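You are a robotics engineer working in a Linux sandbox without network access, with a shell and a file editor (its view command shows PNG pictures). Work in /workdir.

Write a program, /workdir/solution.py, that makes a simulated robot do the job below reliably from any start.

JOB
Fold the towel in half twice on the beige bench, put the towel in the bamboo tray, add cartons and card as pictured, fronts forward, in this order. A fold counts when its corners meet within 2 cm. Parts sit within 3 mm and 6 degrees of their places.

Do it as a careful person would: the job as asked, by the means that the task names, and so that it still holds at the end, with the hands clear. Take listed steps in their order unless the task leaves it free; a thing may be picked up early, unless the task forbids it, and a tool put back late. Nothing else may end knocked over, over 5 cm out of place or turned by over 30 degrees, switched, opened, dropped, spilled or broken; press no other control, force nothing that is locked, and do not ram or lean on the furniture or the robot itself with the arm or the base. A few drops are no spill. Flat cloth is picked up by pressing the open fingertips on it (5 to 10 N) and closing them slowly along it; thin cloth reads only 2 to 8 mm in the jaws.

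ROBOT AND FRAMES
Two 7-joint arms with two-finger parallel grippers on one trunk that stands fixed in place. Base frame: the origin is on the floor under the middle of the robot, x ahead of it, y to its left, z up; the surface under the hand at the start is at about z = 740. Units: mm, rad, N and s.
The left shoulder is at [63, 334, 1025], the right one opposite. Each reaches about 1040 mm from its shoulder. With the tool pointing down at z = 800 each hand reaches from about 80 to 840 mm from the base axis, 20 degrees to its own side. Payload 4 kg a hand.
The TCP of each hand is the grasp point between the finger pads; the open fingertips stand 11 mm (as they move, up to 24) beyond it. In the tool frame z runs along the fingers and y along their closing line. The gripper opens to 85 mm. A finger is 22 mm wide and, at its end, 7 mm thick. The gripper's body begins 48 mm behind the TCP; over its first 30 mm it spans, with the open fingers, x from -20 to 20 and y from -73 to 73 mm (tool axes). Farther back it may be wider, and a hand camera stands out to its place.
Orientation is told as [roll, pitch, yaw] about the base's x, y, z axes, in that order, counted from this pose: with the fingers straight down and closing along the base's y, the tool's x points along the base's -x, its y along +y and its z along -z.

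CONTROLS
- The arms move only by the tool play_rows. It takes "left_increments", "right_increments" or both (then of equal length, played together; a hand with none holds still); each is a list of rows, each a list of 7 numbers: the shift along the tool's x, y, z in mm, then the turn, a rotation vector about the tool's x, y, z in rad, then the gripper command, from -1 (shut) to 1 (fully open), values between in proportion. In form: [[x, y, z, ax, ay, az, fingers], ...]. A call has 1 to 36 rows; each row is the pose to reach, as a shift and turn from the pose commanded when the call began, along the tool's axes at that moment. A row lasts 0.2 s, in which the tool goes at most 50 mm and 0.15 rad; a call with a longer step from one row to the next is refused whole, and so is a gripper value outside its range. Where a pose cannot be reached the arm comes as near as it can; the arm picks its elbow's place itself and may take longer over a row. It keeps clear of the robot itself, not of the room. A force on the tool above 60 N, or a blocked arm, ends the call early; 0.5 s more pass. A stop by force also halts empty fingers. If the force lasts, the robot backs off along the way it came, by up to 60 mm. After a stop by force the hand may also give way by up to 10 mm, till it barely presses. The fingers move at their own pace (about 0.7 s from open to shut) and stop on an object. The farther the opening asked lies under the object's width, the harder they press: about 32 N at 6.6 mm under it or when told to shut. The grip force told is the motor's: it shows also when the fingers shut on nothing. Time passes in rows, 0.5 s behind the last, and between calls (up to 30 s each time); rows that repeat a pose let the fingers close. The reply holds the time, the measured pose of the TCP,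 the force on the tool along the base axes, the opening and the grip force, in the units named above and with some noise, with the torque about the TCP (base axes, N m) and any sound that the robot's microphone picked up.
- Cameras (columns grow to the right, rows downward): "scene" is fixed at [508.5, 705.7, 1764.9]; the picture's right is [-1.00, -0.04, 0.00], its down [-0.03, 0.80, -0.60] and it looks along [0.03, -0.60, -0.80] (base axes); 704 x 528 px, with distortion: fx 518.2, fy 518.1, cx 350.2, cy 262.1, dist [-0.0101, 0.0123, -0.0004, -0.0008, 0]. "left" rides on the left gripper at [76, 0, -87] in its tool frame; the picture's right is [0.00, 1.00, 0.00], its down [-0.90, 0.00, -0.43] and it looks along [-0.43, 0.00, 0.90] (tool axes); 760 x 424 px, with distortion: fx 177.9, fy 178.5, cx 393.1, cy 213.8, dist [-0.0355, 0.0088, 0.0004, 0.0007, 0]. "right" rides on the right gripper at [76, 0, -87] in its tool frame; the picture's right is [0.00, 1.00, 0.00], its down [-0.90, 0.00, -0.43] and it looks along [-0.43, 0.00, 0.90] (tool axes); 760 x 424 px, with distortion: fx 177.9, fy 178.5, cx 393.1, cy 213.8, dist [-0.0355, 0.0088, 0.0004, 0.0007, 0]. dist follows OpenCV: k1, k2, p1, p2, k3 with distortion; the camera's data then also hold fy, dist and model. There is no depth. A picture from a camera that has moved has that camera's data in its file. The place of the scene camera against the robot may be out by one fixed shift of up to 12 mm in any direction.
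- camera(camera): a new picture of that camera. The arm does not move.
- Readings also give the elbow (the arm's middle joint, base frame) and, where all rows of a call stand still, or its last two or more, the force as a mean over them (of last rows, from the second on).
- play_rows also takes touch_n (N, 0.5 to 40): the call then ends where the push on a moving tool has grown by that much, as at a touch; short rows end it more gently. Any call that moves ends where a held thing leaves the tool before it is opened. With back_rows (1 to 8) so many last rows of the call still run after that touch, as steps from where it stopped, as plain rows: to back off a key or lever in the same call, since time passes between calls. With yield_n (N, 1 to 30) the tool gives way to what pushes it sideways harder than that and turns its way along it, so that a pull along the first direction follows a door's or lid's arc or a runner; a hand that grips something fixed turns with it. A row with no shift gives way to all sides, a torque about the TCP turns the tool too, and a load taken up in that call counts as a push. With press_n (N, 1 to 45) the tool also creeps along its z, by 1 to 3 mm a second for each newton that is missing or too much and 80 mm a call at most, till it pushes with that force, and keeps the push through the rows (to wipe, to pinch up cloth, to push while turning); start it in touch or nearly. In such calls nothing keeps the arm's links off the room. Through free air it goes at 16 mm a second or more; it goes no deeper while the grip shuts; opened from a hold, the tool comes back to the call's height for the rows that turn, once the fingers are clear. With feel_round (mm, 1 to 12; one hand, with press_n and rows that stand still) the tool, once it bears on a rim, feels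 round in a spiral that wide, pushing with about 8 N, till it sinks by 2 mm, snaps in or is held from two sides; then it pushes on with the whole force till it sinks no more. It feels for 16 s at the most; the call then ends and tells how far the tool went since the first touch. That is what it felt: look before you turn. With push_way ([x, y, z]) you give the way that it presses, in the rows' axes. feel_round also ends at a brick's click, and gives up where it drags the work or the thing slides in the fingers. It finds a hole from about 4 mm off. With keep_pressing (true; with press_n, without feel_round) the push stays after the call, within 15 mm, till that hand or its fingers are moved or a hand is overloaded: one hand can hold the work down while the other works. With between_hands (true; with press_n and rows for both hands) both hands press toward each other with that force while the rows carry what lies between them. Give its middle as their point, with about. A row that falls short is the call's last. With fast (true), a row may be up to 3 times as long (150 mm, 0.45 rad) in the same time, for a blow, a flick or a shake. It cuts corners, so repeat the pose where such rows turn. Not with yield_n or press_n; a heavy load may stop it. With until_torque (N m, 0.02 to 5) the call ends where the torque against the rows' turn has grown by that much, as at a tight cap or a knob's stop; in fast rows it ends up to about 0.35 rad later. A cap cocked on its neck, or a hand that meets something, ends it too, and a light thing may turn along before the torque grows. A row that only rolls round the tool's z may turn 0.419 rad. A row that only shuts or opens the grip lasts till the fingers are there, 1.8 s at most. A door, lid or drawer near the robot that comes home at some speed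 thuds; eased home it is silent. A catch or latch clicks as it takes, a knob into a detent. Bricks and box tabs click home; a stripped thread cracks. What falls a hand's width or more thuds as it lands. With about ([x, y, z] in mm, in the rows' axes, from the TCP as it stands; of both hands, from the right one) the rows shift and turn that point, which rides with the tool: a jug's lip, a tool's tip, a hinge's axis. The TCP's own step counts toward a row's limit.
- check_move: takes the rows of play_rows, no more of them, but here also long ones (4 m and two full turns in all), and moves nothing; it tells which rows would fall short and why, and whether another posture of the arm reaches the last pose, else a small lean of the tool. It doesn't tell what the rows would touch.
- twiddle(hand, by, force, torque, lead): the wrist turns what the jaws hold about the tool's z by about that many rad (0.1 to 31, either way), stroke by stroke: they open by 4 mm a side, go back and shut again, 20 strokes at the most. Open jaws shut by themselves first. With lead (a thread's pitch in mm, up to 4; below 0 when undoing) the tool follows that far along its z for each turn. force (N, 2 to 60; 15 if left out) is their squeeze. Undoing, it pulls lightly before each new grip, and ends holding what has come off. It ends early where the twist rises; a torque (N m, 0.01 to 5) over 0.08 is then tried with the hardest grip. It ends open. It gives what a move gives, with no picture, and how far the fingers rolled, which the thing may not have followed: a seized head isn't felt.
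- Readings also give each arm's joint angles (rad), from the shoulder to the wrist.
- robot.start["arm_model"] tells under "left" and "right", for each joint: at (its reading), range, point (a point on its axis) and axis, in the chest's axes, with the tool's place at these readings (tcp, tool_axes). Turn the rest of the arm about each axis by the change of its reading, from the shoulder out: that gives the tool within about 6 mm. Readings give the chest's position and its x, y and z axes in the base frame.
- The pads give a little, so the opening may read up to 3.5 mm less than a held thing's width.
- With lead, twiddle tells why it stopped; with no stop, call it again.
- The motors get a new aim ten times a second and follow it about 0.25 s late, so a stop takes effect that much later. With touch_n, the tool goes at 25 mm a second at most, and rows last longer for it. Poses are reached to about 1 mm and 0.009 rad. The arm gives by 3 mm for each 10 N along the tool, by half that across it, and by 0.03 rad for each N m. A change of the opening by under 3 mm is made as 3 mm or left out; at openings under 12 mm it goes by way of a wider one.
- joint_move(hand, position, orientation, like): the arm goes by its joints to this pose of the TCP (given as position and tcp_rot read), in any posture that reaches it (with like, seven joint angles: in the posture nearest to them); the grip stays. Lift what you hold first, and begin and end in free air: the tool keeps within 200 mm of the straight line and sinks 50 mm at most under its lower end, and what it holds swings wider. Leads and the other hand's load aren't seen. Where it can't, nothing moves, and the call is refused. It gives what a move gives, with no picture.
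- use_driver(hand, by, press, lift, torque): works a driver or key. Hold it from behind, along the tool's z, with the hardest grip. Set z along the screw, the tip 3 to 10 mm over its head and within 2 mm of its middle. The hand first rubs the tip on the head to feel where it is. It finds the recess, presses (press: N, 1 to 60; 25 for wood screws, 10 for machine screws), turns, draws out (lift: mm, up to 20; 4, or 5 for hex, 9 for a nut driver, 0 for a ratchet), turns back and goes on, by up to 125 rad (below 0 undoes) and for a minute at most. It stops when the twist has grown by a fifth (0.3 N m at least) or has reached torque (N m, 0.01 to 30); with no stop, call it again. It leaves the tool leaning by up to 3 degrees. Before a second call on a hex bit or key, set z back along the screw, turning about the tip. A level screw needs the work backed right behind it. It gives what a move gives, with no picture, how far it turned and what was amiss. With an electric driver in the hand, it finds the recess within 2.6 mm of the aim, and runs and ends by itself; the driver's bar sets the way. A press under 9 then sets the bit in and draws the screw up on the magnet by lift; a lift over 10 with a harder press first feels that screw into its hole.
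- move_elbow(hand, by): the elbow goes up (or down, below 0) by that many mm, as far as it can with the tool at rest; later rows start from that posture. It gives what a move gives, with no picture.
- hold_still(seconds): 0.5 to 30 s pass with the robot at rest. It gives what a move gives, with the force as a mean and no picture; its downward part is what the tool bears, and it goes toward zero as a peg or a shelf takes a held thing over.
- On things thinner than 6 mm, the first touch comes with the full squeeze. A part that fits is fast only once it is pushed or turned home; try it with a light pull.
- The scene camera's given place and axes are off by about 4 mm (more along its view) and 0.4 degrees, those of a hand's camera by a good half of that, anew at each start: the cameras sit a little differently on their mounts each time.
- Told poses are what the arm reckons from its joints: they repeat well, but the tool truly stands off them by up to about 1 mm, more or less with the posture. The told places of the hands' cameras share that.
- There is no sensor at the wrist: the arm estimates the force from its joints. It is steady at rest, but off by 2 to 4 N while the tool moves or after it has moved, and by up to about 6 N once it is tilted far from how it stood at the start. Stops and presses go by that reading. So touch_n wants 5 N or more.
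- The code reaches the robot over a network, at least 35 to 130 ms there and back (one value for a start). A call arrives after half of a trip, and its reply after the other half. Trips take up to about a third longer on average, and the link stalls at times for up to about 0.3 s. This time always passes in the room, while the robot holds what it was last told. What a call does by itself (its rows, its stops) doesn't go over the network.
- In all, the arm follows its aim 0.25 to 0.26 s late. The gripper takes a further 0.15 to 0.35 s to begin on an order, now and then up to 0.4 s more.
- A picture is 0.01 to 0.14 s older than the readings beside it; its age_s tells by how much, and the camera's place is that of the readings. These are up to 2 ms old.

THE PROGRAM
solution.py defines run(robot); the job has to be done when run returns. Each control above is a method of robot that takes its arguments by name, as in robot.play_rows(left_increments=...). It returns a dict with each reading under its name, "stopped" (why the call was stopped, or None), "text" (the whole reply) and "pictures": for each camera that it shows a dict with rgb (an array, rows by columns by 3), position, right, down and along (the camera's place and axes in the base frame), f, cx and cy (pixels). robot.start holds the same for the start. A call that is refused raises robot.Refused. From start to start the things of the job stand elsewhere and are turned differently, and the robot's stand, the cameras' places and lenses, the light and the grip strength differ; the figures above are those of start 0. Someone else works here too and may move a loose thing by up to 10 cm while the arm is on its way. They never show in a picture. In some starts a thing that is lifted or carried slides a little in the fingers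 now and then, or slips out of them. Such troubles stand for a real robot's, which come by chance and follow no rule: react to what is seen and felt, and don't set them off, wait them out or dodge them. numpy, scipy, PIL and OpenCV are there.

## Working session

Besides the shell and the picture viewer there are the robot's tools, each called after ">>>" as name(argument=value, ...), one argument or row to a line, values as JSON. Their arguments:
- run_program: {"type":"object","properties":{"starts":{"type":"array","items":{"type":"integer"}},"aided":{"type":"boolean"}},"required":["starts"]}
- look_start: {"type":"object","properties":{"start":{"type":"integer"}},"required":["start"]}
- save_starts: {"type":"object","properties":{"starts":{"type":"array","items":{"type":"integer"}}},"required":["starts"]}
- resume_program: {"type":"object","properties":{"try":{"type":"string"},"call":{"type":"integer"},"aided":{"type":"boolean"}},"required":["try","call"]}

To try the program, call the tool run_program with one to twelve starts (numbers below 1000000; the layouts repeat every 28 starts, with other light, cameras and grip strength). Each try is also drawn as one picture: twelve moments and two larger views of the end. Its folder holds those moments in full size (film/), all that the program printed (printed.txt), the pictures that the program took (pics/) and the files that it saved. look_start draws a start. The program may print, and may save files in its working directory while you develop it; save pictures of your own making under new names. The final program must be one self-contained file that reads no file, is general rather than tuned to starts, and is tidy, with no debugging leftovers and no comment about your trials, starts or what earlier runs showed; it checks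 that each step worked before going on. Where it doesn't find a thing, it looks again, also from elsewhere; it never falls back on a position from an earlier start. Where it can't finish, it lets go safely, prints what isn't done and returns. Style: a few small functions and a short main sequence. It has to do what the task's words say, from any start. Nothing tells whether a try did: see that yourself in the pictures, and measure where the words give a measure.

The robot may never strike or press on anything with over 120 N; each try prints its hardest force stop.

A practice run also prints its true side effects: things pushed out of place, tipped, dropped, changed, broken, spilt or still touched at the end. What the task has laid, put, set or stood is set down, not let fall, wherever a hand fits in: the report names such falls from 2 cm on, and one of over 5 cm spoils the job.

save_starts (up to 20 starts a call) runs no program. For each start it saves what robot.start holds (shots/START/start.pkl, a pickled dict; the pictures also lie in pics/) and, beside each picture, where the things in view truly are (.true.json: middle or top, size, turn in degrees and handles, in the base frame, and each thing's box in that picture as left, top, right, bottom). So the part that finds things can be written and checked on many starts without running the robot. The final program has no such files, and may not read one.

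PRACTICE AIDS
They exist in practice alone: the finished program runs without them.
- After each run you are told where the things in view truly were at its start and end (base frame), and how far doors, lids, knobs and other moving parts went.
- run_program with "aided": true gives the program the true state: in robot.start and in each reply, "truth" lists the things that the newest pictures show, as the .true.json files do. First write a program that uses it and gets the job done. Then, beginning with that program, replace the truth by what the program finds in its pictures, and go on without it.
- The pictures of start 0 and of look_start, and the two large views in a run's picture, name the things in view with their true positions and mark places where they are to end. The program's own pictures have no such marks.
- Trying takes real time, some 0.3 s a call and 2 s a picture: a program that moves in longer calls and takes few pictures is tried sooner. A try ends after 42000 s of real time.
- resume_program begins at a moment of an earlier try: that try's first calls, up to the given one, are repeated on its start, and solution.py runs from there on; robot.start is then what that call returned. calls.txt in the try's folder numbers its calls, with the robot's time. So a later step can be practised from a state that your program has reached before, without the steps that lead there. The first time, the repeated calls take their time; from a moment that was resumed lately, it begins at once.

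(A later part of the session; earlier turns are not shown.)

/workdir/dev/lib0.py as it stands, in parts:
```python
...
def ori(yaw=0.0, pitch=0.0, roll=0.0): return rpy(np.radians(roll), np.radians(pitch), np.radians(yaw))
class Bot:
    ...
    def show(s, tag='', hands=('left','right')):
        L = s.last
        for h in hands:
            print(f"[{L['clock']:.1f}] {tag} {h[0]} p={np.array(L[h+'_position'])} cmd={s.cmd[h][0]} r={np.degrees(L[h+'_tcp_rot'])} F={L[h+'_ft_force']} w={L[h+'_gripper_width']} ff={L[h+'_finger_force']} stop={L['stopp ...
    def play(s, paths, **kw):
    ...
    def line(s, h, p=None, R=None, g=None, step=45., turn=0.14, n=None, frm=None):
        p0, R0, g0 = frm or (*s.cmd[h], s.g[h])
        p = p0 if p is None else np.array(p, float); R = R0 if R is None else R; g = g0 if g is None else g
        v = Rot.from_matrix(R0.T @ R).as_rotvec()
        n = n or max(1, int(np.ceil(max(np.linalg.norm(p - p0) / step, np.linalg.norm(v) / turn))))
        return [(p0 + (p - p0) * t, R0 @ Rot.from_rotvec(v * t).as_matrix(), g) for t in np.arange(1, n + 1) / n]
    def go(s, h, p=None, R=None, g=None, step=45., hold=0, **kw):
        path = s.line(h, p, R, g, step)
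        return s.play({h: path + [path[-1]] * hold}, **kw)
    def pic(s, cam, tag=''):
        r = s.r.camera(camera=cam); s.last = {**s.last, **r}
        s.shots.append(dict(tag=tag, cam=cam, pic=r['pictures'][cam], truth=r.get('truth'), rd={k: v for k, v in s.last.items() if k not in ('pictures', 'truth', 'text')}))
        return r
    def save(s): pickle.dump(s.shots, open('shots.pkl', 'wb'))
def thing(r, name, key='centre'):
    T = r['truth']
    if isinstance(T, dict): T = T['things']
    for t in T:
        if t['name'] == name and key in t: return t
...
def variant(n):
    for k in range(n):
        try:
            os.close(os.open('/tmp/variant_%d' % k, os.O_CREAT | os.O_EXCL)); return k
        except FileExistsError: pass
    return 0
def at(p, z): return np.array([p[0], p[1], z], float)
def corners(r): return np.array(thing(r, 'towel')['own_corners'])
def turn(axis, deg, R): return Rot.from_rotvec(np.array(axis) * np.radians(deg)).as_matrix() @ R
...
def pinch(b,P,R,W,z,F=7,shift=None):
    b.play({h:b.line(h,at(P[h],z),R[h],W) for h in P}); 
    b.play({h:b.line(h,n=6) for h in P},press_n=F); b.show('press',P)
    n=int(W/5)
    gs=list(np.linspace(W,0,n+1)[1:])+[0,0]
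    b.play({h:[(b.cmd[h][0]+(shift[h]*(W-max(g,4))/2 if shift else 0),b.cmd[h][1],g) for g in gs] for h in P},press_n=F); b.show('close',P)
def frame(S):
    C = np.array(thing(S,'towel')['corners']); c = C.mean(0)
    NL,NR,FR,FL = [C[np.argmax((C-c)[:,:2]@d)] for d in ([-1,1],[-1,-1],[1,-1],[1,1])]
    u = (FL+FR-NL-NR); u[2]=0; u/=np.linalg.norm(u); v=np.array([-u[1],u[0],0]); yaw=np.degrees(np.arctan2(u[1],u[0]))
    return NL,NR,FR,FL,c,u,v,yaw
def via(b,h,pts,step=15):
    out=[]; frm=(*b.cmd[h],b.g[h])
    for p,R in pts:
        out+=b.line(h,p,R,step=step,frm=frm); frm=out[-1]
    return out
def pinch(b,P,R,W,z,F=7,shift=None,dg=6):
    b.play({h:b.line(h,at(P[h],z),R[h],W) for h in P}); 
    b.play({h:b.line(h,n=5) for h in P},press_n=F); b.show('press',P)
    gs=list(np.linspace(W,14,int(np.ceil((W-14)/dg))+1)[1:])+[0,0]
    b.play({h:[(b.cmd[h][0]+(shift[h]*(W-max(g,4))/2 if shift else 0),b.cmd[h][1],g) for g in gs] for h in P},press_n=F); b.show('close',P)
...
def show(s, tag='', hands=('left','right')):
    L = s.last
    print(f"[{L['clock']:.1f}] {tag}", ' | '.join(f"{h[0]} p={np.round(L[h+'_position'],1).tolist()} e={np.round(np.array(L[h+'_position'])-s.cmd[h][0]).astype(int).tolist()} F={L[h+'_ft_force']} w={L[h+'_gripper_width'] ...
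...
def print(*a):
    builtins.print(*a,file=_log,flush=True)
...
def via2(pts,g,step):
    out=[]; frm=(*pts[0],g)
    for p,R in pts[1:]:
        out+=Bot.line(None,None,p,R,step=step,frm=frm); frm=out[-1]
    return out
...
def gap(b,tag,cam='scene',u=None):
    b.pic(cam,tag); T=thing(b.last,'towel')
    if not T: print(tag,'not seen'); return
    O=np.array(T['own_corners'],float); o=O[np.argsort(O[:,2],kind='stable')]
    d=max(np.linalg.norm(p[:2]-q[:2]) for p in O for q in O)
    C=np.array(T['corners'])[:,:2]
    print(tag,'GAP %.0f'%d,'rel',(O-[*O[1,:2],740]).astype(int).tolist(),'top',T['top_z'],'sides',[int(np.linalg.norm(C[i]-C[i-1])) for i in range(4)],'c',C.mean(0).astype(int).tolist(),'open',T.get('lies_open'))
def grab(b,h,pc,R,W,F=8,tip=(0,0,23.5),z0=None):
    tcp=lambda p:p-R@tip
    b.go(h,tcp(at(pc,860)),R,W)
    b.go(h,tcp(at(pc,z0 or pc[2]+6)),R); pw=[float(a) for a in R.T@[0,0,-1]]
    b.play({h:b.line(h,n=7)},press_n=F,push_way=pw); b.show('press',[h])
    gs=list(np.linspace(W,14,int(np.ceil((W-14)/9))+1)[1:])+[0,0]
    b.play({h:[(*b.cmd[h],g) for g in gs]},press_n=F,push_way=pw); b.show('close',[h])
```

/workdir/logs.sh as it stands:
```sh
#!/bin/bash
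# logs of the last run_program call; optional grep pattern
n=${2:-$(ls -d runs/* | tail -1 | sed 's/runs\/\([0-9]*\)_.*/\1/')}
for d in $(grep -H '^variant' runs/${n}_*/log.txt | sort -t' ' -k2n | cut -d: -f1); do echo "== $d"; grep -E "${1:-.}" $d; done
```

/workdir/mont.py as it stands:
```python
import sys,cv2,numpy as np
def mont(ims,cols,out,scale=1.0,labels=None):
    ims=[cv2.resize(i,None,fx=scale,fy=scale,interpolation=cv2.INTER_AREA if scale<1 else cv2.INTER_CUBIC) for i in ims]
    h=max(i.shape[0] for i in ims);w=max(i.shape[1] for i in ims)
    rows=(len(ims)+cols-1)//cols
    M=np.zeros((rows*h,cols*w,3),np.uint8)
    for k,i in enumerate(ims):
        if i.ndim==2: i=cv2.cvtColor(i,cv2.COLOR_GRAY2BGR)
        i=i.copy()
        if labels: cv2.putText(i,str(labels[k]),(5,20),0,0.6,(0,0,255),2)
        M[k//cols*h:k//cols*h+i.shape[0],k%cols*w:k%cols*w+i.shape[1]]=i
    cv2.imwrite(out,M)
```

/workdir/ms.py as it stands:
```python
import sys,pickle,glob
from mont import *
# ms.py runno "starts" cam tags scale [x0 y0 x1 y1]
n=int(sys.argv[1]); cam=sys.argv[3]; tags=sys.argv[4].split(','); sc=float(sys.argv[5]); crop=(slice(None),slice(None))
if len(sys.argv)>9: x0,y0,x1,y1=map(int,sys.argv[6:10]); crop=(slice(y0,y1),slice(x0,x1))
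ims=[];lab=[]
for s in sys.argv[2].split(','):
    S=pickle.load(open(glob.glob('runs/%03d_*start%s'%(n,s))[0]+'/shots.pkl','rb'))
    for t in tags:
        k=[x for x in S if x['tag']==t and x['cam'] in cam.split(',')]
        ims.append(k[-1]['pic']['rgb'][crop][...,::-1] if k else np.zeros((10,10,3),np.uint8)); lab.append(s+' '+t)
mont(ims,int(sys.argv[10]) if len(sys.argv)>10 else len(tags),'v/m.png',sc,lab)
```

View /workdir/v/m.png

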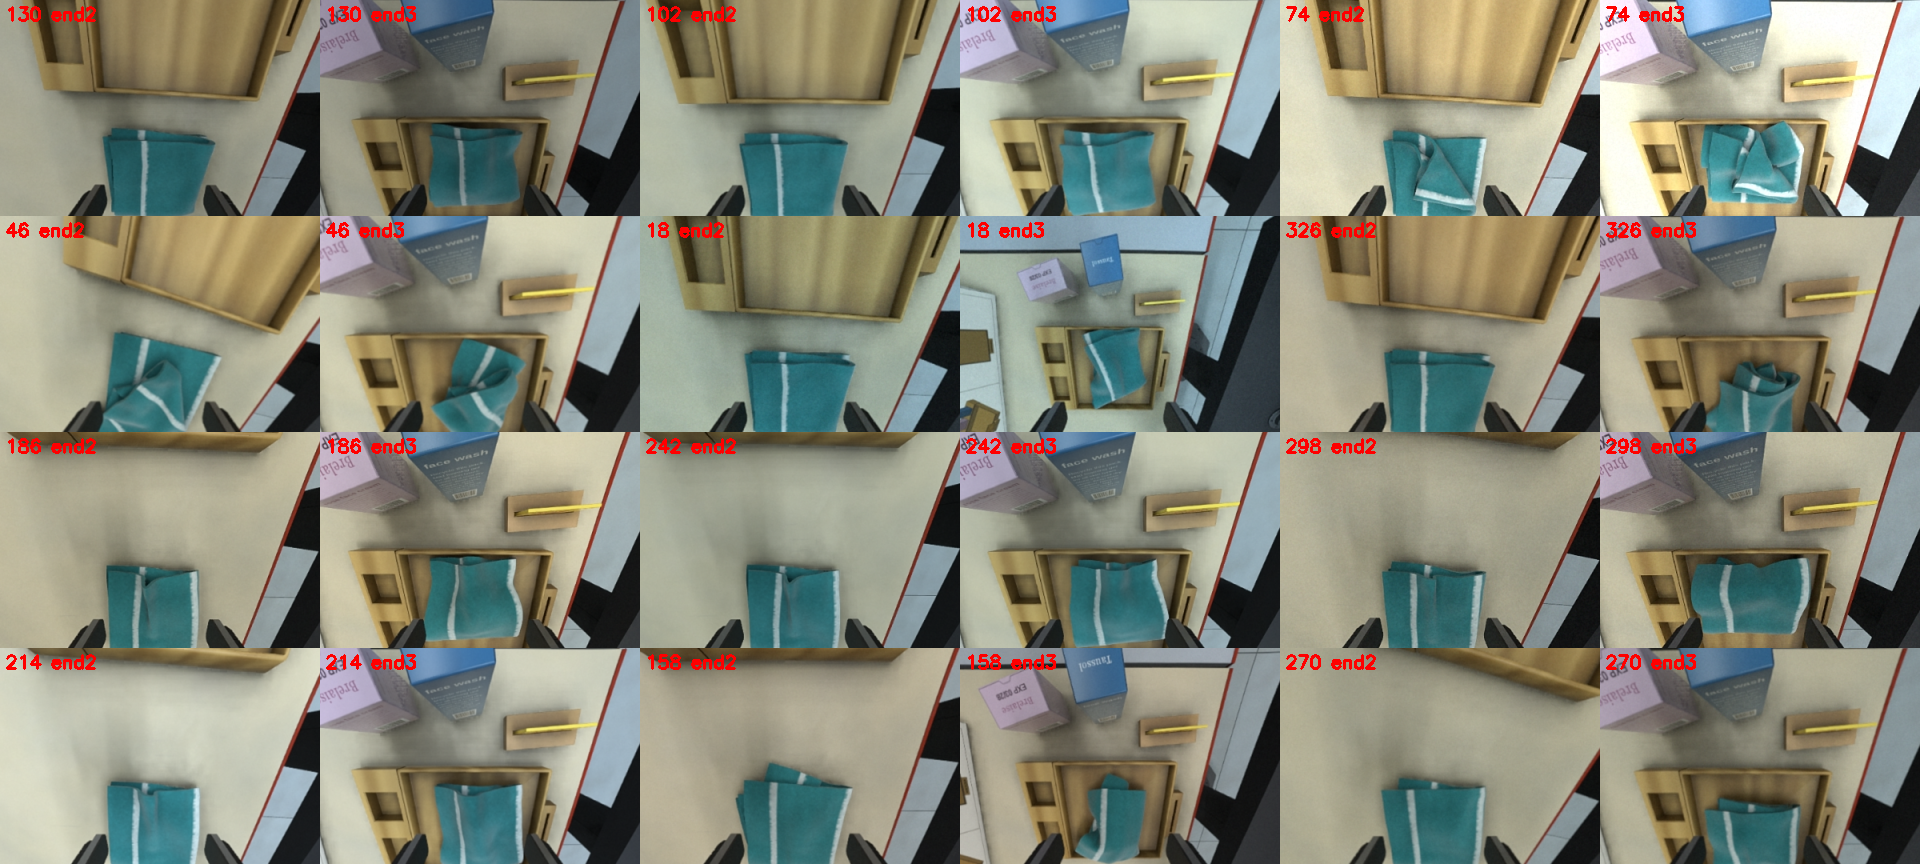

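```bash
cd /workdir && cat >> dev/lib0.py <<'E'
X=np.array([1.,0,0]); Y=np.array([0,1.,0]); Z=np.array([0,0,1.])
def fold1(b,m=2,k=0,goal=None):
    NL,NR,FR,FL,c,u,v,yaw=frame(b.r.start)
    W=32
    P={'left':(NL+FL)/2-v*30+u*(m-k),'right':(NR+FR)/2+v*30+u*(m+k)}
    R={'left':ori(yaw+90),'right':ori(yaw-90)}
    b.play({h:b.line(h,at(P[h],900),R[h],W) for h in H})
    pinch(b,P,R,W,770,dg=9)
    half=np.linalg.norm(P['left']-P['right'])/2
    goal=c-u*25 if goal is None else goal
    Q={'left':goal+Y*half,'right':goal-Y*half}; R1={'left':ori(90),'right':ori(-90)}
    b.play({h:via(b,h,[(at(P[h],930),R[h]),(at(Q[h]+X*200,918),turn(Y,-18,R1[h]))],35)+via2([(at(Q[h]+X*200,918),turn(Y,-18,R1[h]))]+[(at(Q[h]+X*(200-s),z),turn(Y,-t,R1[h])) for s,z,t in [(70,896,10),(110,875,10),(225,778,10)]],0,18) for h in H})
    P={h:b.cmd[h][0].copy() for h in H}; R=R1; u=X
    b.play({h:b.line(h,g=30,n=1) for h in H})
    b.play({h:via(b,h,[(at(P[h],800),R[h]),(at(P[h]+u*25,800),R[h]),(at(P[h]+u*25,778),R[h]),(at(P[h]-u*5,773),R[h]),(at(P[h]-u*25,771),R[h]),(at(P[h]-u*25,790),R[h])],14) for h in H})
    b.play({h:b.line(h,at(b.cmd[h][0],900),step=40) for h in H}); b.pic('scene','fold1')
    O=corners(b.last); O=O[np.argsort(O[:,1])]; r=O[:2][np.argsort(O[:2,2])]; l=O[2:][np.argsort(O[2:,2])]
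    print('fold1 m,k',m,k,'top-bottom right',(r[1]-r[0]).astype(int).tolist(),'left',(l[1]-l[0]).astype(int).tolist(),'top',thing(b.last,'towel')['top_z'],'out',np.array(thing(b.last,'towel')['corners'],int)[:,:2].tolist())
def strip(b):
    NL,NR,FR,FL,c,u,v,yaw=frame(b.last)
    O=corners(b.last); far=[O[np.argsort(O[:,1])[k]].mean(0) for k in ([2,3],[0,1])]
    return [at(p,743) for p in (NL,NR,far[1],far[0])]+[c,u,v,yaw]
E
cat > dev/e8.py <<'E'
def run(robot):
    t00=time.time()
    b = Bot(robot); S = robot.start; V=variant(12)
    print('variant',V,time.ctime())
    tray=np.array(thing(S,'bamboo tray','top')['top'])
    m,k=[(2,4),(2,8),(6,4),(6,8),(2,6),(6,0)][V%6]
    fold1(b,m,k,goal=tray+X*-25+Y*325)
    NL,NR,FR,FL,c,u,v,yaw=strip(b)
    h='left'
    b.play({'right':b.line('right',[330,-520,1000],ori(-90,0),85)})
    e0=(NL+FL)/2; e1=(NR+FR)/2; L=np.linalg.norm(e1-e0)
    W,F,al,be=40,8,45,45
    off,T1,hh=[(0,2.2,-10),(0,2.2,-10),(0,1.5,-10),(0,1.5,-10),(0,2.2,-50),(0,1.5,-50),(0,1.5,10),(0,2.2,10),(10,1.5,-10),(10,2.2,-50),(10,1.5,-50),(10,1.5,10)][V]
    R0=ori(yaw+90); e0=e0+u*off; e1=e1+u*(off+8)
    def tcp(pc,R): return pc-R@[-11,0,23.5]
    pc=at(e0-v*12,746); R=turn(u,-al,R0)
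    grab(b,h,pc,R,W,F,(-11,0,23.5))
    Lp=L-24-20
    def arc(t):
        R=turn(u,-al+(al+be)*min(1,t/T1),R0)
        return tcp(at(pc-v*Lp/2*(1-np.cos(t)),748+(Lp/2+hh)*np.sin(t)),R),R,0
    R=turn(u,be,R0); end=tcp(at(e1+v*(12+15+24),785),R)
    path=[arc(t) for t in np.linspace(0.1,2.5,25)]
    b.play({h:path[:15]}); b.pic('scene','arc1')
    b.play({h:path[15:]}); b.pic('scene','arc2')
    b.play({h:b.line(h,end,R,step=15)}); b.pic('scene','lay2'); b.pic('left','lay2')
    b.play({h:b.line(h,g=50,n=1)})
    b.go(h,b.cmd[h][0]+[0,0,100]-v*50,step=30)
    gap(b,'end2')
    NL,NR,FR,FL,c,u,v,yaw=frame(b.last)
    b.go(h,at(c-v*40,890),ori(yaw+90),85); b.pic('left','end2')
    b.go(h,[420,480,1000],ori(90))
    h='right'
    tip=corners(b.last).mean(0); d=(u-v)/2**.5
    q,W,zc,mode=[(40,60,812,0),(40,60,812,1),(55,65,812,0),(55,65,812,1),(40,60,900,2),(32,55,825,1),(40,70,812,1),(40,60,850,1),(55,65,900,2),(40,60,812,1),(32,55,812,0),(45,50,812,1)][V]
    pc=at(tip-d*q,762); R=ori(yaw-45)
    grab(b,h,pc,R,W,10); z=b.cmd[h][0][2]; gap(b,'pinch3')
    D=(X-Y)/2**.5; goal=tray+D*(113-q)
    if mode==0: pts=[(at(pc,790),R),(at(tray+X*-50+Y*150,zc),ori(-55)),(at(tray+X*-30+Y*100,zc),ori(-50)),(at(goal-D*30,zc),ori(-45))]
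    if mode==1: pts=[(at(pc,790),R),(at(tray+X*20+Y*150,zc),ori(-80)),(at(tray+X*0+Y*90,zc),ori(-90)),(at(tray+X*0+Y*20,zc),ori(-75)),(at(goal-D*30,zc),ori(-45))]
    if mode==2: pts=[(at(pc,zc),R),(at(goal-D*90,zc),ori(-45)),(at(goal-D*30,812),ori(-45))]
    P=via(b,h,pts+[(at(goal,z+8),ori(-45))],15); n=len(P)
    b.play({h:P[:n*2//3]}); b.pic('scene','mid')
    b.play({h:P[n*2//3:]}); b.show('in',[h]); gap(b,'in')
    if V%2: b.play({h:b.line(h,g=W,n=2)})
    else:
        b.play({h:b.line(h,n=4)},press_n=4); b.play({h:[(*b.cmd[h],g) for g in (30,45,W)]},press_n=4)
    b.go(h,at(b.cmd[h][0],900),step=30)
    gap(b,'end3'); print('tray',tray)
    b.go(h,at(tray+Y*40,895),ori(-90),85); b.pic('right','end3')
    b.save(); print(time.time()-t00)
E
cat dev/lib0.py dev/e8.py > solution.py; rm -f /tmp/variant_*
cat > order.sh <<'E'
#!/bin/bash
./logs.sh variant $1 | grep == | sed 's/.*start\([0-9]*\).*/\1/' | paste -sd,
E
chmod +x order.sh
```

```text
(no output)
```

>>> run_program(
  starts=[18,46,74,102,130,158,186,214,242,270,298,326],
  aided=true,
)

```text
start 18: the program ran to its end; ended at 75 s after 41 calls; force stops 0; side effects: none; picture: runs/012_start18/film.png
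truly, at the start (base frame, mm): towel middle [516.0, 166.0, 743.0], its own corners [[350.0, 314.0, 745.0], [367.0, 0.0, 743.0], [684.0, 20.0, 743.0], [666.0, 332.0, 743.0]], 100% lying open; beige bench top [715.0, 70.0, 740.0], turned -90.0 degrees; bamboo tray top [473.0, -152.0, 745.0], turned -90.0 degrees; price card middle [388.0, -304.0, 776.0], turned -175.0 degrees; small cream carton middle [583.0, -331.0, 785.0], turned 16.0 degrees; large wash carton middle [489.0, -342.0, 807.0], turned 11.0 degrees; bamboo tray middle [494.0, -152.0, 755.0], turned -90.0 degrees; price card rest middle [388.0, -304.0, 751.0], turned -175.0 degrees; header card middle [715.0, -589.0, 841.0], turned 0.0 degrees; leaflet middle [869.0, -140.0, 873.0], turned -104.0 degrees; card rest middle [715.0, -610.0, 755.0], turned 0.0 degrees
truly, at the end (base frame, mm): towel middle [497.0, -118.0, 766.0], its own corners [[554.0, -230.0, 767.0], [500.0, -17.0, 745.0], [549.0, -225.0, 748.0], [551.0, -229.0, 760.0]], 25% lying open; beige bench top [715.0, 70.0, 740.0], turned -90.0 degrees; bamboo tray top [473.0, -152.0, 745.0], turned -90.0 degrees; price card middle [388.0, -304.0, 776.0], turned -175.0 degrees; small cream carton middle [583.0, -331.0, 785.0], turned 16.0 degrees; large wash carton middle [489.0, -342.0, 807.0], turned 11.0 degrees; bamboo tray middle [494.0, -152.0, 755.0], turned -90.0 degrees; price card rest middle [388.0, -304.0, 751.0], turned -175.0 degrees; leaflet middle [869.0, -140.0, 873.0], turned -104.0 degrees

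start 46: the program ran to its end; ended at 77 s after 41 calls; force stops 0; side effects: none; picture: runs/012_start46/film.png
truly, at the start (base frame, mm): towel middle [516.0, 166.0, 743.0], its own corners [[350.0, 314.0, 745.0], [367.0, 0.0, 743.0], [684.0, 20.0, 743.0], [665.0, 332.0, 743.0]], 100% lying open; beige bench top [715.0, 70.0, 740.0], turned -90.0 degrees; bamboo tray top [473.0, -152.0, 745.0], turned -90.0 degrees; price card middle [388.0, -304.0, 776.0], turned -175.0 degrees; small cream carton middle [583.0, -331.0, 785.0], turned 16.0 degrees; large wash carton middle [489.0, -341.0, 807.0], turned 11.0 degrees; price card rest middle [388.0, -304.0, 751.0], turned -175.0 degrees; bamboo tray middle [494.0, -152.0, 755.0], turned -90.0 degrees
truly, at the end (base frame, mm): towel middle [476.0, -170.0, 769.0], its own corners [[546.0, -263.0, 764.0], [535.0, -131.0, 756.0], [558.0, -209.0, 748.0], [562.0, -245.0, 766.0]], 24% lying open; beige bench top [715.0, 70.0, 740.0], turned -90.0 degrees; bamboo tray top [483.0, -233.0, 745.0], turned -80.0 degrees; price card middle [405.0, -377.0, 776.0], turned -171.0 degrees; small cream carton middle [585.0, -343.0, 785.0], turned 10.0 degrees; large wash carton middle [493.0, -362.0, 807.0], turned 10.0 degrees; bamboo tray middle [503.0, -230.0, 755.0], turned -80.0 degrees; price card rest middle [404.0, -376.0, 751.0], turned -171.0 degrees; leaflet middle [869.0, -140.0, 873.0], turned -104.0 degrees

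start 74: the program ran to its end; ended at 83 s after 42 calls; force stops 0; side effects: none; picture: runs/012_start74/film.png
truly, at the start (base frame, mm): towel middle [516.0, 166.0, 743.0], its own corners [[350.0, 314.0, 745.0], [367.0, 0.0, 743.0], [684.0, 20.0, 743.0], [665.0, 332.0, 743.0]], 100% lying open; beige bench top [715.0, 70.0, 740.0], turned -90.0 degrees; bamboo tray top [473.0, -152.0, 745.0], turned -90.0 degrees; price card middle [388.0, -304.0, 776.0], turned -175.0 degrees; small cream carton middle [583.0, -331.0, 785.0], turned 16.0 degrees; large wash carton middle [489.0, -341.0, 807.0], turned 11.0 degrees; price card rest middle [388.0, -304.0, 751.0], turned -175.0 degrees; bamboo tray middle [494.0, -152.0, 755.0], turned -90.0 degrees; header card middle [715.0, -589.0, 841.0], turned 0.0 degrees; card rest middle [715.0, -610.0, 755.0], turned 0.0 degrees; leaflet middle [869.0, -140.0, 873.0], turned -104.0 degrees
truly, at the end (base frame, mm): towel middle [486.0, -120.0, 761.0], its own corners [[561.0, -231.0, 774.0], [516.0, 57.0, 746.0], [561.0, -220.0, 748.0], [568.0, -224.0, 766.0]], 30% lying open; beige bench top [715.0, 70.0, 740.0], turned -90.0 degrees; bamboo tray top [473.0, -152.0, 745.0], turned -90.0 degrees; price card middle [388.0, -304.0, 776.0], turned -175.0 degrees; small cream carton middle [583.0, -331.0, 785.0], turned 16.0 degrees; large wash carton middle [489.0, -341.0, 807.0], turned 11.0 degrees; bamboo tray middle [494.0, -152.0, 755.0], turned -90.0 degrees; price card rest middle [388.0, -304.0, 751.0], turned -175.0 degrees; leaflet middle [869.0, -140.0, 873.0], turned -104.0 degrees

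start 102: the program ran to its end; ended at 76 s after 41 calls; force stops 0; side effects: none; picture: runs/012_start102/film.png
truly, at the start (base frame, mm): towel middle [516.0, 166.0, 743.0], its own corners [[350.0, 314.0, 745.0], [367.0, 0.0, 743.0], [684.0, 20.0, 743.0], [665.0, 332.0, 743.0]], 100% lying open; beige bench top [715.0, 70.0, 740.0], turned -90.0 degrees; bamboo tray top [473.0, -152.0, 745.0], turned -90.0 degrees; price card middle [388.0, -304.0, 776.0], turned -175.0 degrees; small cream carton middle [583.0, -331.0, 785.0], turned 16.0 degrees; large wash carton middle [489.0, -341.0, 807.0], turned 11.0 degrees; price card rest middle [388.0, -304.0, 751.0], turned -175.0 degrees; bamboo tray middle [494.0, -152.0, 755.0], turned -90.0 degrees; header card middle [715.0, -589.0, 841.0], turned 0.0 degrees
truly, at the end (base frame, mm): towel middle [486.0, -144.0, 769.0], its own corners [[560.0, -231.0, 757.0], [538.0, -115.0, 748.0], [568.0, -188.0, 750.0], [556.0, -228.0, 748.0]], 23% lying open; beige bench top [715.0, 70.0, 740.0], turned -90.0 degrees; price card middle [389.0, -313.0, 776.0], turned -176.0 degrees; small cream carton middle [583.0, -331.0, 785.0], turned 16.0 degrees; large wash carton middle [489.0, -341.0, 807.0], turned 11.0 degrees; bamboo tray middle [494.0, -178.0, 755.0], turned -86.0 degrees; price card rest middle [389.0, -312.0, 751.0], turned -176.0 degrees; leaflet middle [869.0, -140.0, 873.0], turned -104.0 degrees

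start 130: the program ran to its end; ended at 78 s after 42 calls; force stops 0; side effects: none; picture: runs/012_start130/film.png
truly, at the start (base frame, mm): towel middle [516.0, 166.0, 743.0], its own corners [[350.0, 314.0, 745.0], [367.0, 0.0, 743.0], [684.0, 20.0, 743.0], [665.0, 332.0, 743.0]], 100% lying open; beige bench top [715.0, 70.0, 740.0], turned -90.0 degrees; bamboo tray top [473.0, -152.0, 745.0], turned -90.0 degrees; price card middle [388.0, -304.0, 776.0], turned -175.0 degrees; small cream carton middle [583.0, -331.0, 785.0], turned 16.0 degrees; large wash carton middle [489.0, -341.0, 807.0], turned 11.0 degrees; price card rest middle [388.0, -304.0, 751.0], turned -175.0 degrees; bamboo tray middle [494.0, -152.0, 755.0], turned -90.0 degrees
truly, at the end (base frame, mm): towel middle [489.0, -143.0, 762.0], its own corners [[558.0, -230.0, 774.0], [507.0, -140.0, 753.0], [556.0, -236.0, 751.0], [556.0, -238.0, 767.0]], 25% lying open; beige bench top [715.0, 70.0, 740.0], turned -90.0 degrees; bamboo tray top [478.0, -165.0, 745.0], turned -88.0 degrees; price card middle [388.0, -304.0, 776.0], turned -175.0 degrees; small cream carton middle [583.0, -331.0, 785.0], turned 16.0 degrees; large wash carton middle [489.0, -341.0, 807.0], turned 11.0 degrees; bamboo tray middle [499.0, -164.0, 755.0], turned -88.0 degrees; price card rest middle [388.0, -304.0, 751.0], turned -175.0 degrees; leaflet middle [869.0, -140.0, 873.0], turned -104.0 degrees

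start 158: the program ran to its end; ended at 78 s after 41 calls; force stops 0; side effects: none; picture: runs/012_start158/film.png
truly, at the start (base frame, mm): towel middle [516.0, 166.0, 743.0], its own corners [[350.0, 314.0, 745.0], [367.0, 0.0, 743.0], [684.0, 20.0, 743.0], [666.0, 332.0, 743.0]], 100% lying open; beige bench top [715.0, 70.0, 740.0], turned -90.0 degrees; bamboo tray top [473.0, -152.0, 745.0], turned -90.0 degrees; price card middle [388.0, -304.0, 776.0], turned -175.0 degrees; small cream carton middle [583.0, -331.0, 785.0], turned 16.0 degrees; large wash carton middle [489.0, -342.0, 807.0], turned 11.0 degrees; price card rest middle [388.0, -304.0, 751.0], turned -175.0 degrees; bamboo tray middle [494.0, -152.0, 755.0], turned -90.0 degrees; header card middle [715.0, -589.0, 841.0], turned 0.0 degrees; leaflet middle [869.0, -140.0, 873.0], turned -104.0 degrees
truly, at the end (base frame, mm): towel middle [492.0, -112.0, 762.0], its own corners [[478.0, -203.0, 776.0], [476.0, -97.0, 743.0], [512.0, -133.0, 743.0], [526.0, -146.0, 769.0]], 26% lying open; beige bench top [715.0, 70.0, 740.0], turned -90.0 degrees; bamboo tray top [488.0, -249.0, 745.0], turned -80.0 degrees; price card middle [406.0, -392.0, 776.0], turned -172.0 degrees; small cream carton middle [589.0, -360.0, 785.0], turned 10.0 degrees; large wash carton middle [497.0, -377.0, 807.0], turned 10.0 degrees; bamboo tray middle [508.0, -246.0, 755.0], turned -80.0 degrees; price card rest middle [406.0, -391.0, 751.0], turned -172.0 degrees; leaflet middle [869.0, -140.0, 873.0], turned -104.0 degrees

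start 186: the program ran to its end; ended at 77 s after 42 calls; force stops 0; side effects: none; picture: runs/012_start186/film.png
truly, at the start (base frame, mm): towel middle [516.0, 166.0, 743.0], its own corners [[350.0, 314.0, 745.0], [367.0, 0.0, 743.0], [684.0, 20.0, 743.0], [665.0, 332.0, 743.0]], 100% lying open; beige bench top [715.0, 70.0, 740.0], turned -90.0 degrees; bamboo tray top [473.0, -152.0, 745.0], turned -90.0 degrees; price card middle [388.0, -304.0, 776.0], turned -175.0 degrees; small cream carton middle [583.0, -331.0, 785.0], turned 16.0 degrees; large wash carton middle [489.0, -341.0, 807.0], turned 11.0 degrees; price card rest middle [388.0, -304.0, 751.0], turned -175.0 degrees; bamboo tray middle [494.0, -152.0, 755.0], turned -90.0 degrees
truly, at the end (base frame, mm): towel middle [490.0, -132.0, 760.0], its own corners [[545.0, -232.0, 785.0], [551.0, 27.0, 743.0], [541.0, -244.0, 748.0], [562.0, -225.0, 777.0]], 33% lying open; beige bench top [715.0, 70.0, 740.0], turned -90.0 degrees; bamboo tray top [473.0, -152.0, 745.0], turned -90.0 degrees; price card middle [388.0, -304.0, 776.0], turned -175.0 degrees; small cream carton middle [583.0, -331.0, 785.0], turned 16.0 degrees; large wash carton middle [489.0, -341.0, 807.0], turned 11.0 degrees; bamboo tray middle [494.0, -152.0, 755.0], turned -90.0 degrees; price card rest middle [388.0, -304.0, 751.0], turned -175.0 degrees; leaflet middle [869.0, -140.0, 873.0], turned -104.0 degrees

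start 214: the program ran to its end; ended at 81 s after 41 calls; force stops 0; side effects: none; picture: runs/012_start214/film.png
truly, at the start (base frame, mm): towel middle [516.0, 166.0, 743.0], its own corners [[350.0, 314.0, 745.0], [367.0, 0.0, 743.0], [684.0, 20.0, 743.0], [665.0, 332.0, 743.0]], 100% lying open; beige bench top [715.0, 70.0, 740.0], turned -90.0 degrees; bamboo tray top [473.0, -152.0, 745.0], turned -90.0 degrees; price card middle [388.0, -304.0, 776.0], turned -175.0 degrees; small cream carton middle [583.0, -331.0, 785.0], turned 16.0 degrees; large wash carton middle [489.0, -341.0, 807.0], turned 11.0 degrees; bamboo tray middle [494.0, -152.0, 755.0], turned -90.0 degrees; price card rest middle [388.0, -304.0, 751.0], turned -175.0 degrees
truly, at the end (base frame, mm): towel middle [501.0, -129.0, 763.0], its own corners [[480.0, -194.0, 776.0], [480.0, -27.0, 747.0], [511.0, -61.0, 754.0], [516.0, -198.0, 782.0]], 31% lying open; beige bench top [715.0, 70.0, 740.0], turned -90.0 degrees; bamboo tray top [473.0, -152.0, 745.0], turned -90.0 degrees; price card middle [388.0, -304.0, 776.0], turned -175.0 degrees; small cream carton middle [583.0, -331.0, 785.0], turned 16.0 degrees; large wash carton middle [489.0, -341.0, 807.0], turned 11.0 degrees; bamboo tray middle [494.0, -152.0, 755.0], turned -90.0 degrees; price card rest middle [388.0, -304.0, 751.0], turned -175.0 degrees; leaflet middle [869.0, -140.0, 873.0], turned -104.0 degrees

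start 242: the program ran to its end; ended at 77 s after 41 calls; force stops 0; side effects: none; picture: runs/012_start242/film.png
truly, at the start (base frame, mm): towel middle [516.0, 166.0, 743.0], its own corners [[350.0, 314.0, 745.0], [367.0, 0.0, 743.0], [684.0, 20.0, 743.0], [665.0, 332.0, 743.0]], 100% lying open; beige bench top [715.0, 70.0, 740.0], turned -90.0 degrees; bamboo tray top [473.0, -152.0, 745.0], turned -90.0 degrees; price card middle [388.0, -304.0, 776.0], turned -175.0 degrees; small cream carton middle [583.0, -331.0, 785.0], turned 16.0 degrees; large wash carton middle [489.0, -341.0, 807.0], turned 11.0 degrees; price card rest middle [388.0, -304.0, 751.0], turned -175.0 degrees; bamboo tray middle [494.0, -152.0, 755.0], turned -90.0 degrees; header card middle [715.0, -589.0, 841.0], turned 0.0 degrees; leaflet middle [869.0, -140.0, 873.0], turned -104.0 degrees; card rest middle [715.0, -610.0, 755.0], turned 0.0 degrees
truly, at the end (base frame, mm): towel middle [488.0, -123.0, 766.0], its own corners [[545.0, -245.0, 765.0], [530.0, -41.0, 743.0], [554.0, -224.0, 748.0], [559.0, -236.0, 761.0]], 27% lying open; beige bench top [715.0, 70.0, 740.0], turned -90.0 degrees; bamboo tray top [473.0, -152.0, 745.0], turned -90.0 degrees; price card middle [388.0, -304.0, 776.0], turned -175.0 degrees; small cream carton middle [583.0, -331.0, 785.0], turned 16.0 degrees; large wash carton middle [489.0, -341.0, 807.0], turned 11.0 degrees; bamboo tray middle [494.0, -152.0, 755.0], turned -90.0 degrees; price card rest middle [388.0, -304.0, 751.0], turned -175.0 degrees; leaflet middle [869.0, -140.0, 873.0], turned -104.0 degrees

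start 270: the program ran to its end; ended at 77 s after 42 calls; force stops 0; side effects: none; picture: runs/012_start270/film.png
truly, at the start (base frame, mm): towel middle [516.0, 166.0, 743.0], its own corners [[350.0, 314.0, 745.0], [367.0, 0.0, 743.0], [684.0, 20.0, 743.0], [665.0, 332.0, 743.0]], 100% lying open; beige bench top [715.0, 70.0, 740.0], turned -90.0 degrees; bamboo tray top [473.0, -152.0, 745.0], turned -90.0 degrees; price card middle [388.0, -304.0, 776.0], turned -175.0 degrees; small cream carton middle [583.0, -331.0, 785.0], turned 16.0 degrees; large wash carton middle [489.0, -341.0, 807.0], turned 11.0 degrees; price card rest middle [388.0, -304.0, 751.0], turned -175.0 degrees; bamboo tray middle [494.0, -152.0, 755.0], turned -90.0 degrees; leaflet middle [869.0, -140.0, 873.0], turned -104.0 degrees; header card middle [715.0, -589.0, 841.0], turned 0.0 degrees
truly, at the end (base frame, mm): towel middle [489.0, -158.0, 758.0], its own corners [[557.0, -238.0, 763.0], [571.0, -217.0, 748.0], [561.0, -233.0, 753.0], [557.0, -245.0, 753.0]], 27% lying open; beige bench top [715.0, 70.0, 740.0], turned -90.0 degrees; bamboo tray top [473.0, -164.0, 745.0], turned -88.0 degrees; price card middle [388.0, -304.0, 776.0], turned -175.0 degrees; small cream carton middle [583.0, -331.0, 785.0], turned 16.0 degrees; large wash carton middle [489.0, -341.0, 807.0], turned 11.0 degrees; bamboo tray middle [494.0, -163.0, 755.0], turned -88.0 degrees; price card rest middle [388.0, -304.0, 751.0], turned -175.0 degrees; leaflet middle [869.0, -140.0, 873.0], turned -104.0 degrees

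start 298: the program ran to its end; ended at 76 s after 42 calls; force stops 0; side effects: none; picture: runs/012_start298/film.png
truly, at the start (base frame, mm): towel middle [516.0, 166.0, 743.0], its own corners [[350.0, 314.0, 745.0], [367.0, 0.0, 743.0], [684.0, 20.0, 743.0], [665.0, 332.0, 743.0]], 100% lying open; beige bench top [715.0, 70.0, 740.0], turned -90.0 degrees; bamboo tray top [473.0, -152.0, 745.0], turned -90.0 degrees; price card middle [388.0, -304.0, 776.0], turned -175.0 degrees; small cream carton middle [583.0, -331.0, 785.0], turned 16.0 degrees; large wash carton middle [489.0, -341.0, 807.0], turned 11.0 degrees; price card rest middle [388.0, -304.0, 751.0], turned -175.0 degrees; bamboo tray middle [494.0, -152.0, 755.0], turned -90.0 degrees; header card middle [715.0, -589.0, 841.0], turned 0.0 degrees; leaflet middle [869.0, -140.0, 873.0], turned -104.0 degrees
truly, at the end (base frame, mm): towel middle [486.0, -118.0, 765.0], its own corners [[572.0, -222.0, 765.0], [524.0, -28.0, 743.0], [563.0, -210.0, 748.0], [556.0, -228.0, 756.0]], 27% lying open; beige bench top [715.0, 70.0, 740.0], turned -90.0 degrees; bamboo tray top [475.0, -155.0, 745.0], turned -90.0 degrees; price card middle [388.0, -304.0, 776.0], turned -175.0 degrees; small cream carton middle [583.0, -331.0, 785.0], turned 16.0 degrees; large wash carton middle [489.0, -341.0, 807.0], turned 11.0 degrees; bamboo tray middle [495.0, -155.0, 755.0], turned -90.0 degrees; price card rest middle [388.0, -304.0, 751.0], turned -175.0 degrees; leaflet middle [869.0, -140.0, 873.0], turned -104.0 degrees

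start 326: the program ran to its end; ended at 75 s after 42 calls; force stops 0; side effects: none; picture: runs/012_start326/film.png
truly, at the start (base frame, mm): towel middle [516.0, 166.0, 743.0], its own corners [[350.0, 314.0, 745.0], [367.0, 0.0, 743.0], [684.0, 20.0, 743.0], [665.0, 332.0, 743.0]], 100% lying open; beige bench top [715.0, 70.0, 740.0], turned -90.0 degrees; bamboo tray top [473.0, -152.0, 745.0], turned -90.0 degrees; price card middle [388.0, -304.0, 776.0], turned -175.0 degrees; small cream carton middle [583.0, -331.0, 785.0], turned 16.0 degrees; large wash carton middle [489.0, -341.0, 807.0], turned 11.0 degrees; price card rest middle [388.0, -304.0, 751.0], turned -175.0 degrees; bamboo tray middle [494.0, -152.0, 755.0], turned -90.0 degrees
truly, at the end (base frame, mm): towel middle [485.0, -144.0, 762.0], its own corners [[553.0, -229.0, 767.0], [502.0, -116.0, 748.0], [538.0, -251.0, 752.0], [562.0, -219.0, 754.0]], 25% lying open; beige bench top [715.0, 70.0, 740.0], turned -90.0 degrees; bamboo tray top [473.0, -153.0, 745.0], turned -90.0 degrees; price card middle [388.0, -304.0, 776.0], turned -175.0 degrees; small cream carton middle [583.0, -331.0, 785.0], turned 16.0 degrees; large wash carton middle [489.0, -341.0, 807.0], turned 11.0 degrees; bamboo tray middle [494.0, -153.0, 755.0], turned -90.0 degrees; price card rest middle [388.0, -304.0, 751.0], turned -175.0 degrees; leaflet middle [869.0, -140.0, 873.0], turned -104.0 degrees
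```

```bash
cd /workdir; ./logs.sh 'end2|end3|close r|NOTE|^fold1' | sed 's/p=.*w=/w=/; s/ out .*//; s/, /,/g' | cut -c1-150;  python3 ms.py 12 $(./order.sh) left,right end2,end3 0.8 200 10 600 280 6
```

```text
== runs/012_start130/log.txt
fold1 m,k 2 4 top-bottom right [5,-24,13] left [8,-10,5] top 758.0
end2 GAP 17 rel [[0,-9,31],[0,0,2],[0,-16,17],[0,-17,24]] top 774.0 sides [155,155,143,162] c [445,94] open 0.26
[64.7] close r w=12.5 ff=25.9 
end3 GAP 110 rel [[51,-90,34],[0,0,13],[49,-96,11],[49,-98,27]] top 783.0 sides [142,133,166,156] c [491,-149] open 0.25
== runs/012_start46/log.txt
fold1 m,k 2 8 top-bottom right [-7,-35,6] left [-23,25,0] top 755.0
end2 GAP 72 rel [[12,39,31],[0,0,2],[-6,-31,9],[8,-11,23]] top 796.0 sides [156,155,144,164] c [444,93] open 0.26
[63.9] close r w=12.9 ff=33.2 
end3 GAP 132 rel [[11,-132,24],[0,0,16],[23,-78,8],[27,-114,26]] top 799.0 sides [151,146,153,147] c [479,-174] open 0.24
== runs/012_start298/log.txt
fold1 m,k 6 4 top-bottom right [-24,-14,5] left [9,-15,5] top 756.0
end2 GAP 29 rel [[-5,1,21],[0,0,3],[-25,-14,8],[-7,-2,15]] top 770.0 sides [157,155,170,152] c [449,101] open 0.27
[63.0] close r w=12.8 ff=31.2 
end3 GAP 203 rel [[48,-194,25],[0,0,3],[39,-182,8],[32,-200,16]] top 790.0 sides [159,181,50,245] c [498,-130] open 0.27
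== runs/012_start102/log.txt
fold1 m,k 6 8 top-bottom right [-10,-27,9] left [9,-17,5] top 756.0
end2 GAP 25 rel [[-8,-14,27],[0,0,2],[-13,-21,11],[-9,-14,19]] top 771.0 sides [157,144,161,158] c [442,95] open 0.27
[62.1] close r w=12.7 ff=27.5 
end3 GAP 118 rel [[22,-116,17],[0,0,8],[30,-73,10],[18,-113,8]] top 797.0 sides [154,138,142,153] c [488,-151] open 0.23
== runs/012_start186/log.txt
fold1 m,k 2 6 top-bottom right [2,-35,5] left [-21,20,0] top 755.0
end2 GAP 35 rel [[-3,0,41],[0,0,2],[5,-34,11],[4,-7,23]] top 788.0 sides [158,158,144,165] c [448,91] open 0.28
[62.0] close r w=10.8 ff=32.9 
end3 GAP 271 rel [[-6,-259,45],[0,0,3],[-10,-271,8],[11,-252,37]] top 785.0 sides [194,156,119,252] c [489,-134] open 0.33
== runs/012_start214/log.txt
fold1 m,k 6 0 top-bottom right [-41,4,0] left [-44,5,0] top 756.0
end2 GAP 171 rel [[-89,108,30],[0,0,3],[42,-2,3],[-58,96,31]] top 796.0 sides [148,153,144,154] c [439,90] open 0.24
[68.8] close r w=9.5 ff=41.5 
end3 GAP 175 rel [[0,-167,36],[0,0,7],[31,-34,14],[36,-171,42]] top 793.0 sides [126,257,58,220] c [491,-137] open 0.31
== runs/012_start270/log.txt
fold1 m,k 2 4 top-bottom right [21,-32,16] left [8,-9,5] top 762.0
end2 GAP 35 rel [[5,-25,27],[0,0,2],[14,-19,15],[7,-34,17]] top 775.0 sides [151,147,167,156] c [436,95] open 0.27
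[63.1] close r w=13.9 ff=38.3 
end3 GAP 31 rel [[-14,-21,23],[0,0,8],[-10,-16,13],[-14,-28,13]] top 777.0 sides [153,153,162,153] c [484,-161] open 0.27
== runs/012_start242/log.txt
fold1 m,k 2 8 top-bottom right [-9,-36,6] left [21,-24,2] top 756.0
end2 GAP 34 rel [[-22,-23,22],[0,0,3],[-24,-24,6],[-6,-13,15]] top 771.0 sides [154,150,162,151] c [446,100] open 0.27
[64.3] close r w=12.8 ff=26.9 
end3 GAP 205 rel [[15,-204,25],[0,0,3],[24,-183,8],[29,-195,21]] top 808.0 sides [76,216,61,242] c [511,-120] open 0.27
== runs/012_start74/log.txt
fold1 m,k 6 4 top-bottom right [-26,-15,5] left [10,-16,5] top 756.0
end2 GAP 30 rel [[-7,-6,23],[0,0,3],[-26,-14,8],[-4,-3,13]] top 784.0 sides [156,152,171,146] c [449,96] open 0.27
[67.1] close r w=14.0 ff=28.0 
end3 GAP 291 rel [[45,-288,34],[0,0,6],[45,-277,8],[52,-281,26]] top 788.0 sides [195,173,71,285] c [492,-121] open 0.3
== runs/012_start18/log.txt
fold1 m,k 6 8 top-bottom right [-26,-16,5] left [9,-16,5] top 758.0
end2 GAP 33 rel [[-7,7,22],[0,0,3],[-25,-15,8],[-5,11,15]] top 785.0 sides [158,156,170,154] c [449,97] open 0.28
[62.0] close r w=11.2 ff=29.9 
end3 GAP 220 rel [[54,-213,27],[0,0,5],[49,-208,8],[51,-212,20]] top 806.0 sides [158,135,199,103] c [491,-121] open 0.25
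== runs/012_start326/log.txt
fold1 m,k 2 6 top-bottom right [-6,-36,6] left [23,-23,1] top 756.0
end2 GAP 37 rel [[-4,-7,26],[0,0,2],[-6,-34,10],[5,1,21]] top 774.0 sides [154,163,144,176] c [441,97] open 0.28
[59.7] close r w=11.5 ff=27.8 
end3 GAP 140 rel [[51,-113,27],[0,0,8],[36,-135,12],[60,-103,14]] top 785.0 sides [141,128,172,151] c [482,-154] open 0.25
== runs/012_start158/log.txt
fold1 m,k 6 0 top-bottom right [42,0,0] left [40,1,0] top 756.0
end2 GAP 141 rel [[-84,53,30],[0,0,3],[42,-1,3],[41,-13,11]] top 780.0 sides [147,158,138,155] c [441,87] open 0.25
[67.3] close r w=10.3 ff=31.4 
end3 GAP 106 rel [[2,-106,36],[0,0,3],[36,-36,3],[50,-49,29]] top 809.0 sides [176,90,197,148] c [487,-122] open 0.26
```

View /workdir/v/m.png

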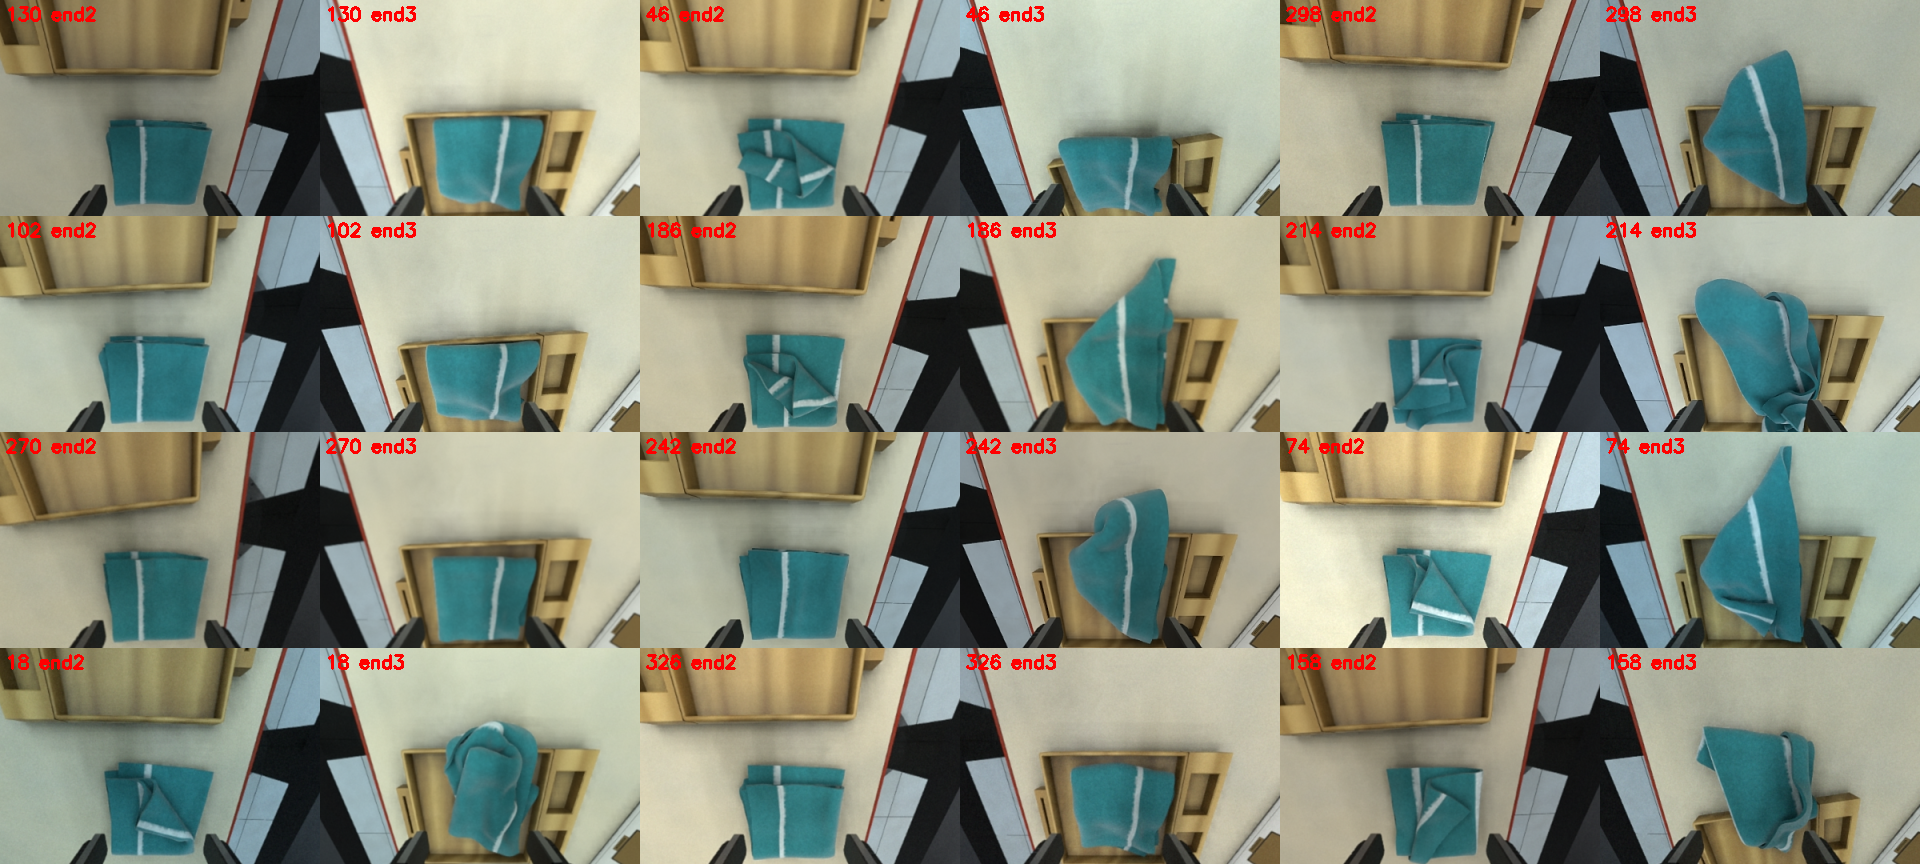

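```bash
cd /workdir && python3 - <<'E'
import pickle,glob,numpy as np,cv2
from mont import mont
ims=[];lab=[]
for s in [18,74,298,326,186,130]:
    S=pickle.load(open('runs/012_start%d/shots.pkl'%s,'rb'))
    for t in ['fold1','arc1','arc2','lay2']:
        k=[x for x in S if x['tag']==t and x['cam']=='scene'][0]['pic']
        d=np.array([450,170,790])-k['position']; z=d@k['along']; u=int(k['cx']+k['f']*(d@k['right'])/z); v=int(k['cy']+k['f']*(d@k['down'])/z)
        r=int(k['f']*230/z)
        im=cv2.getRectSubPix(np.ascontiguousarray(k['rgb'][...,::-1]),(2*r,2*r),(u,v))
        ims.append(cv2.resize(im,(300,300),interpolation=cv2.INTER_CUBIC)); lab.append('%d %s'%(s,t))
    k=[x for x in S if x['tag']=='lay2' and x['cam']=='left'][0]['pic']
    ims.append(cv2.resize(k['rgb'][0:360,210:570,::-1],(300,300))); lab.append('hand')
mont(ims,5,'v/m.png',0.85,lab)
E
```

```text
(no output)
```

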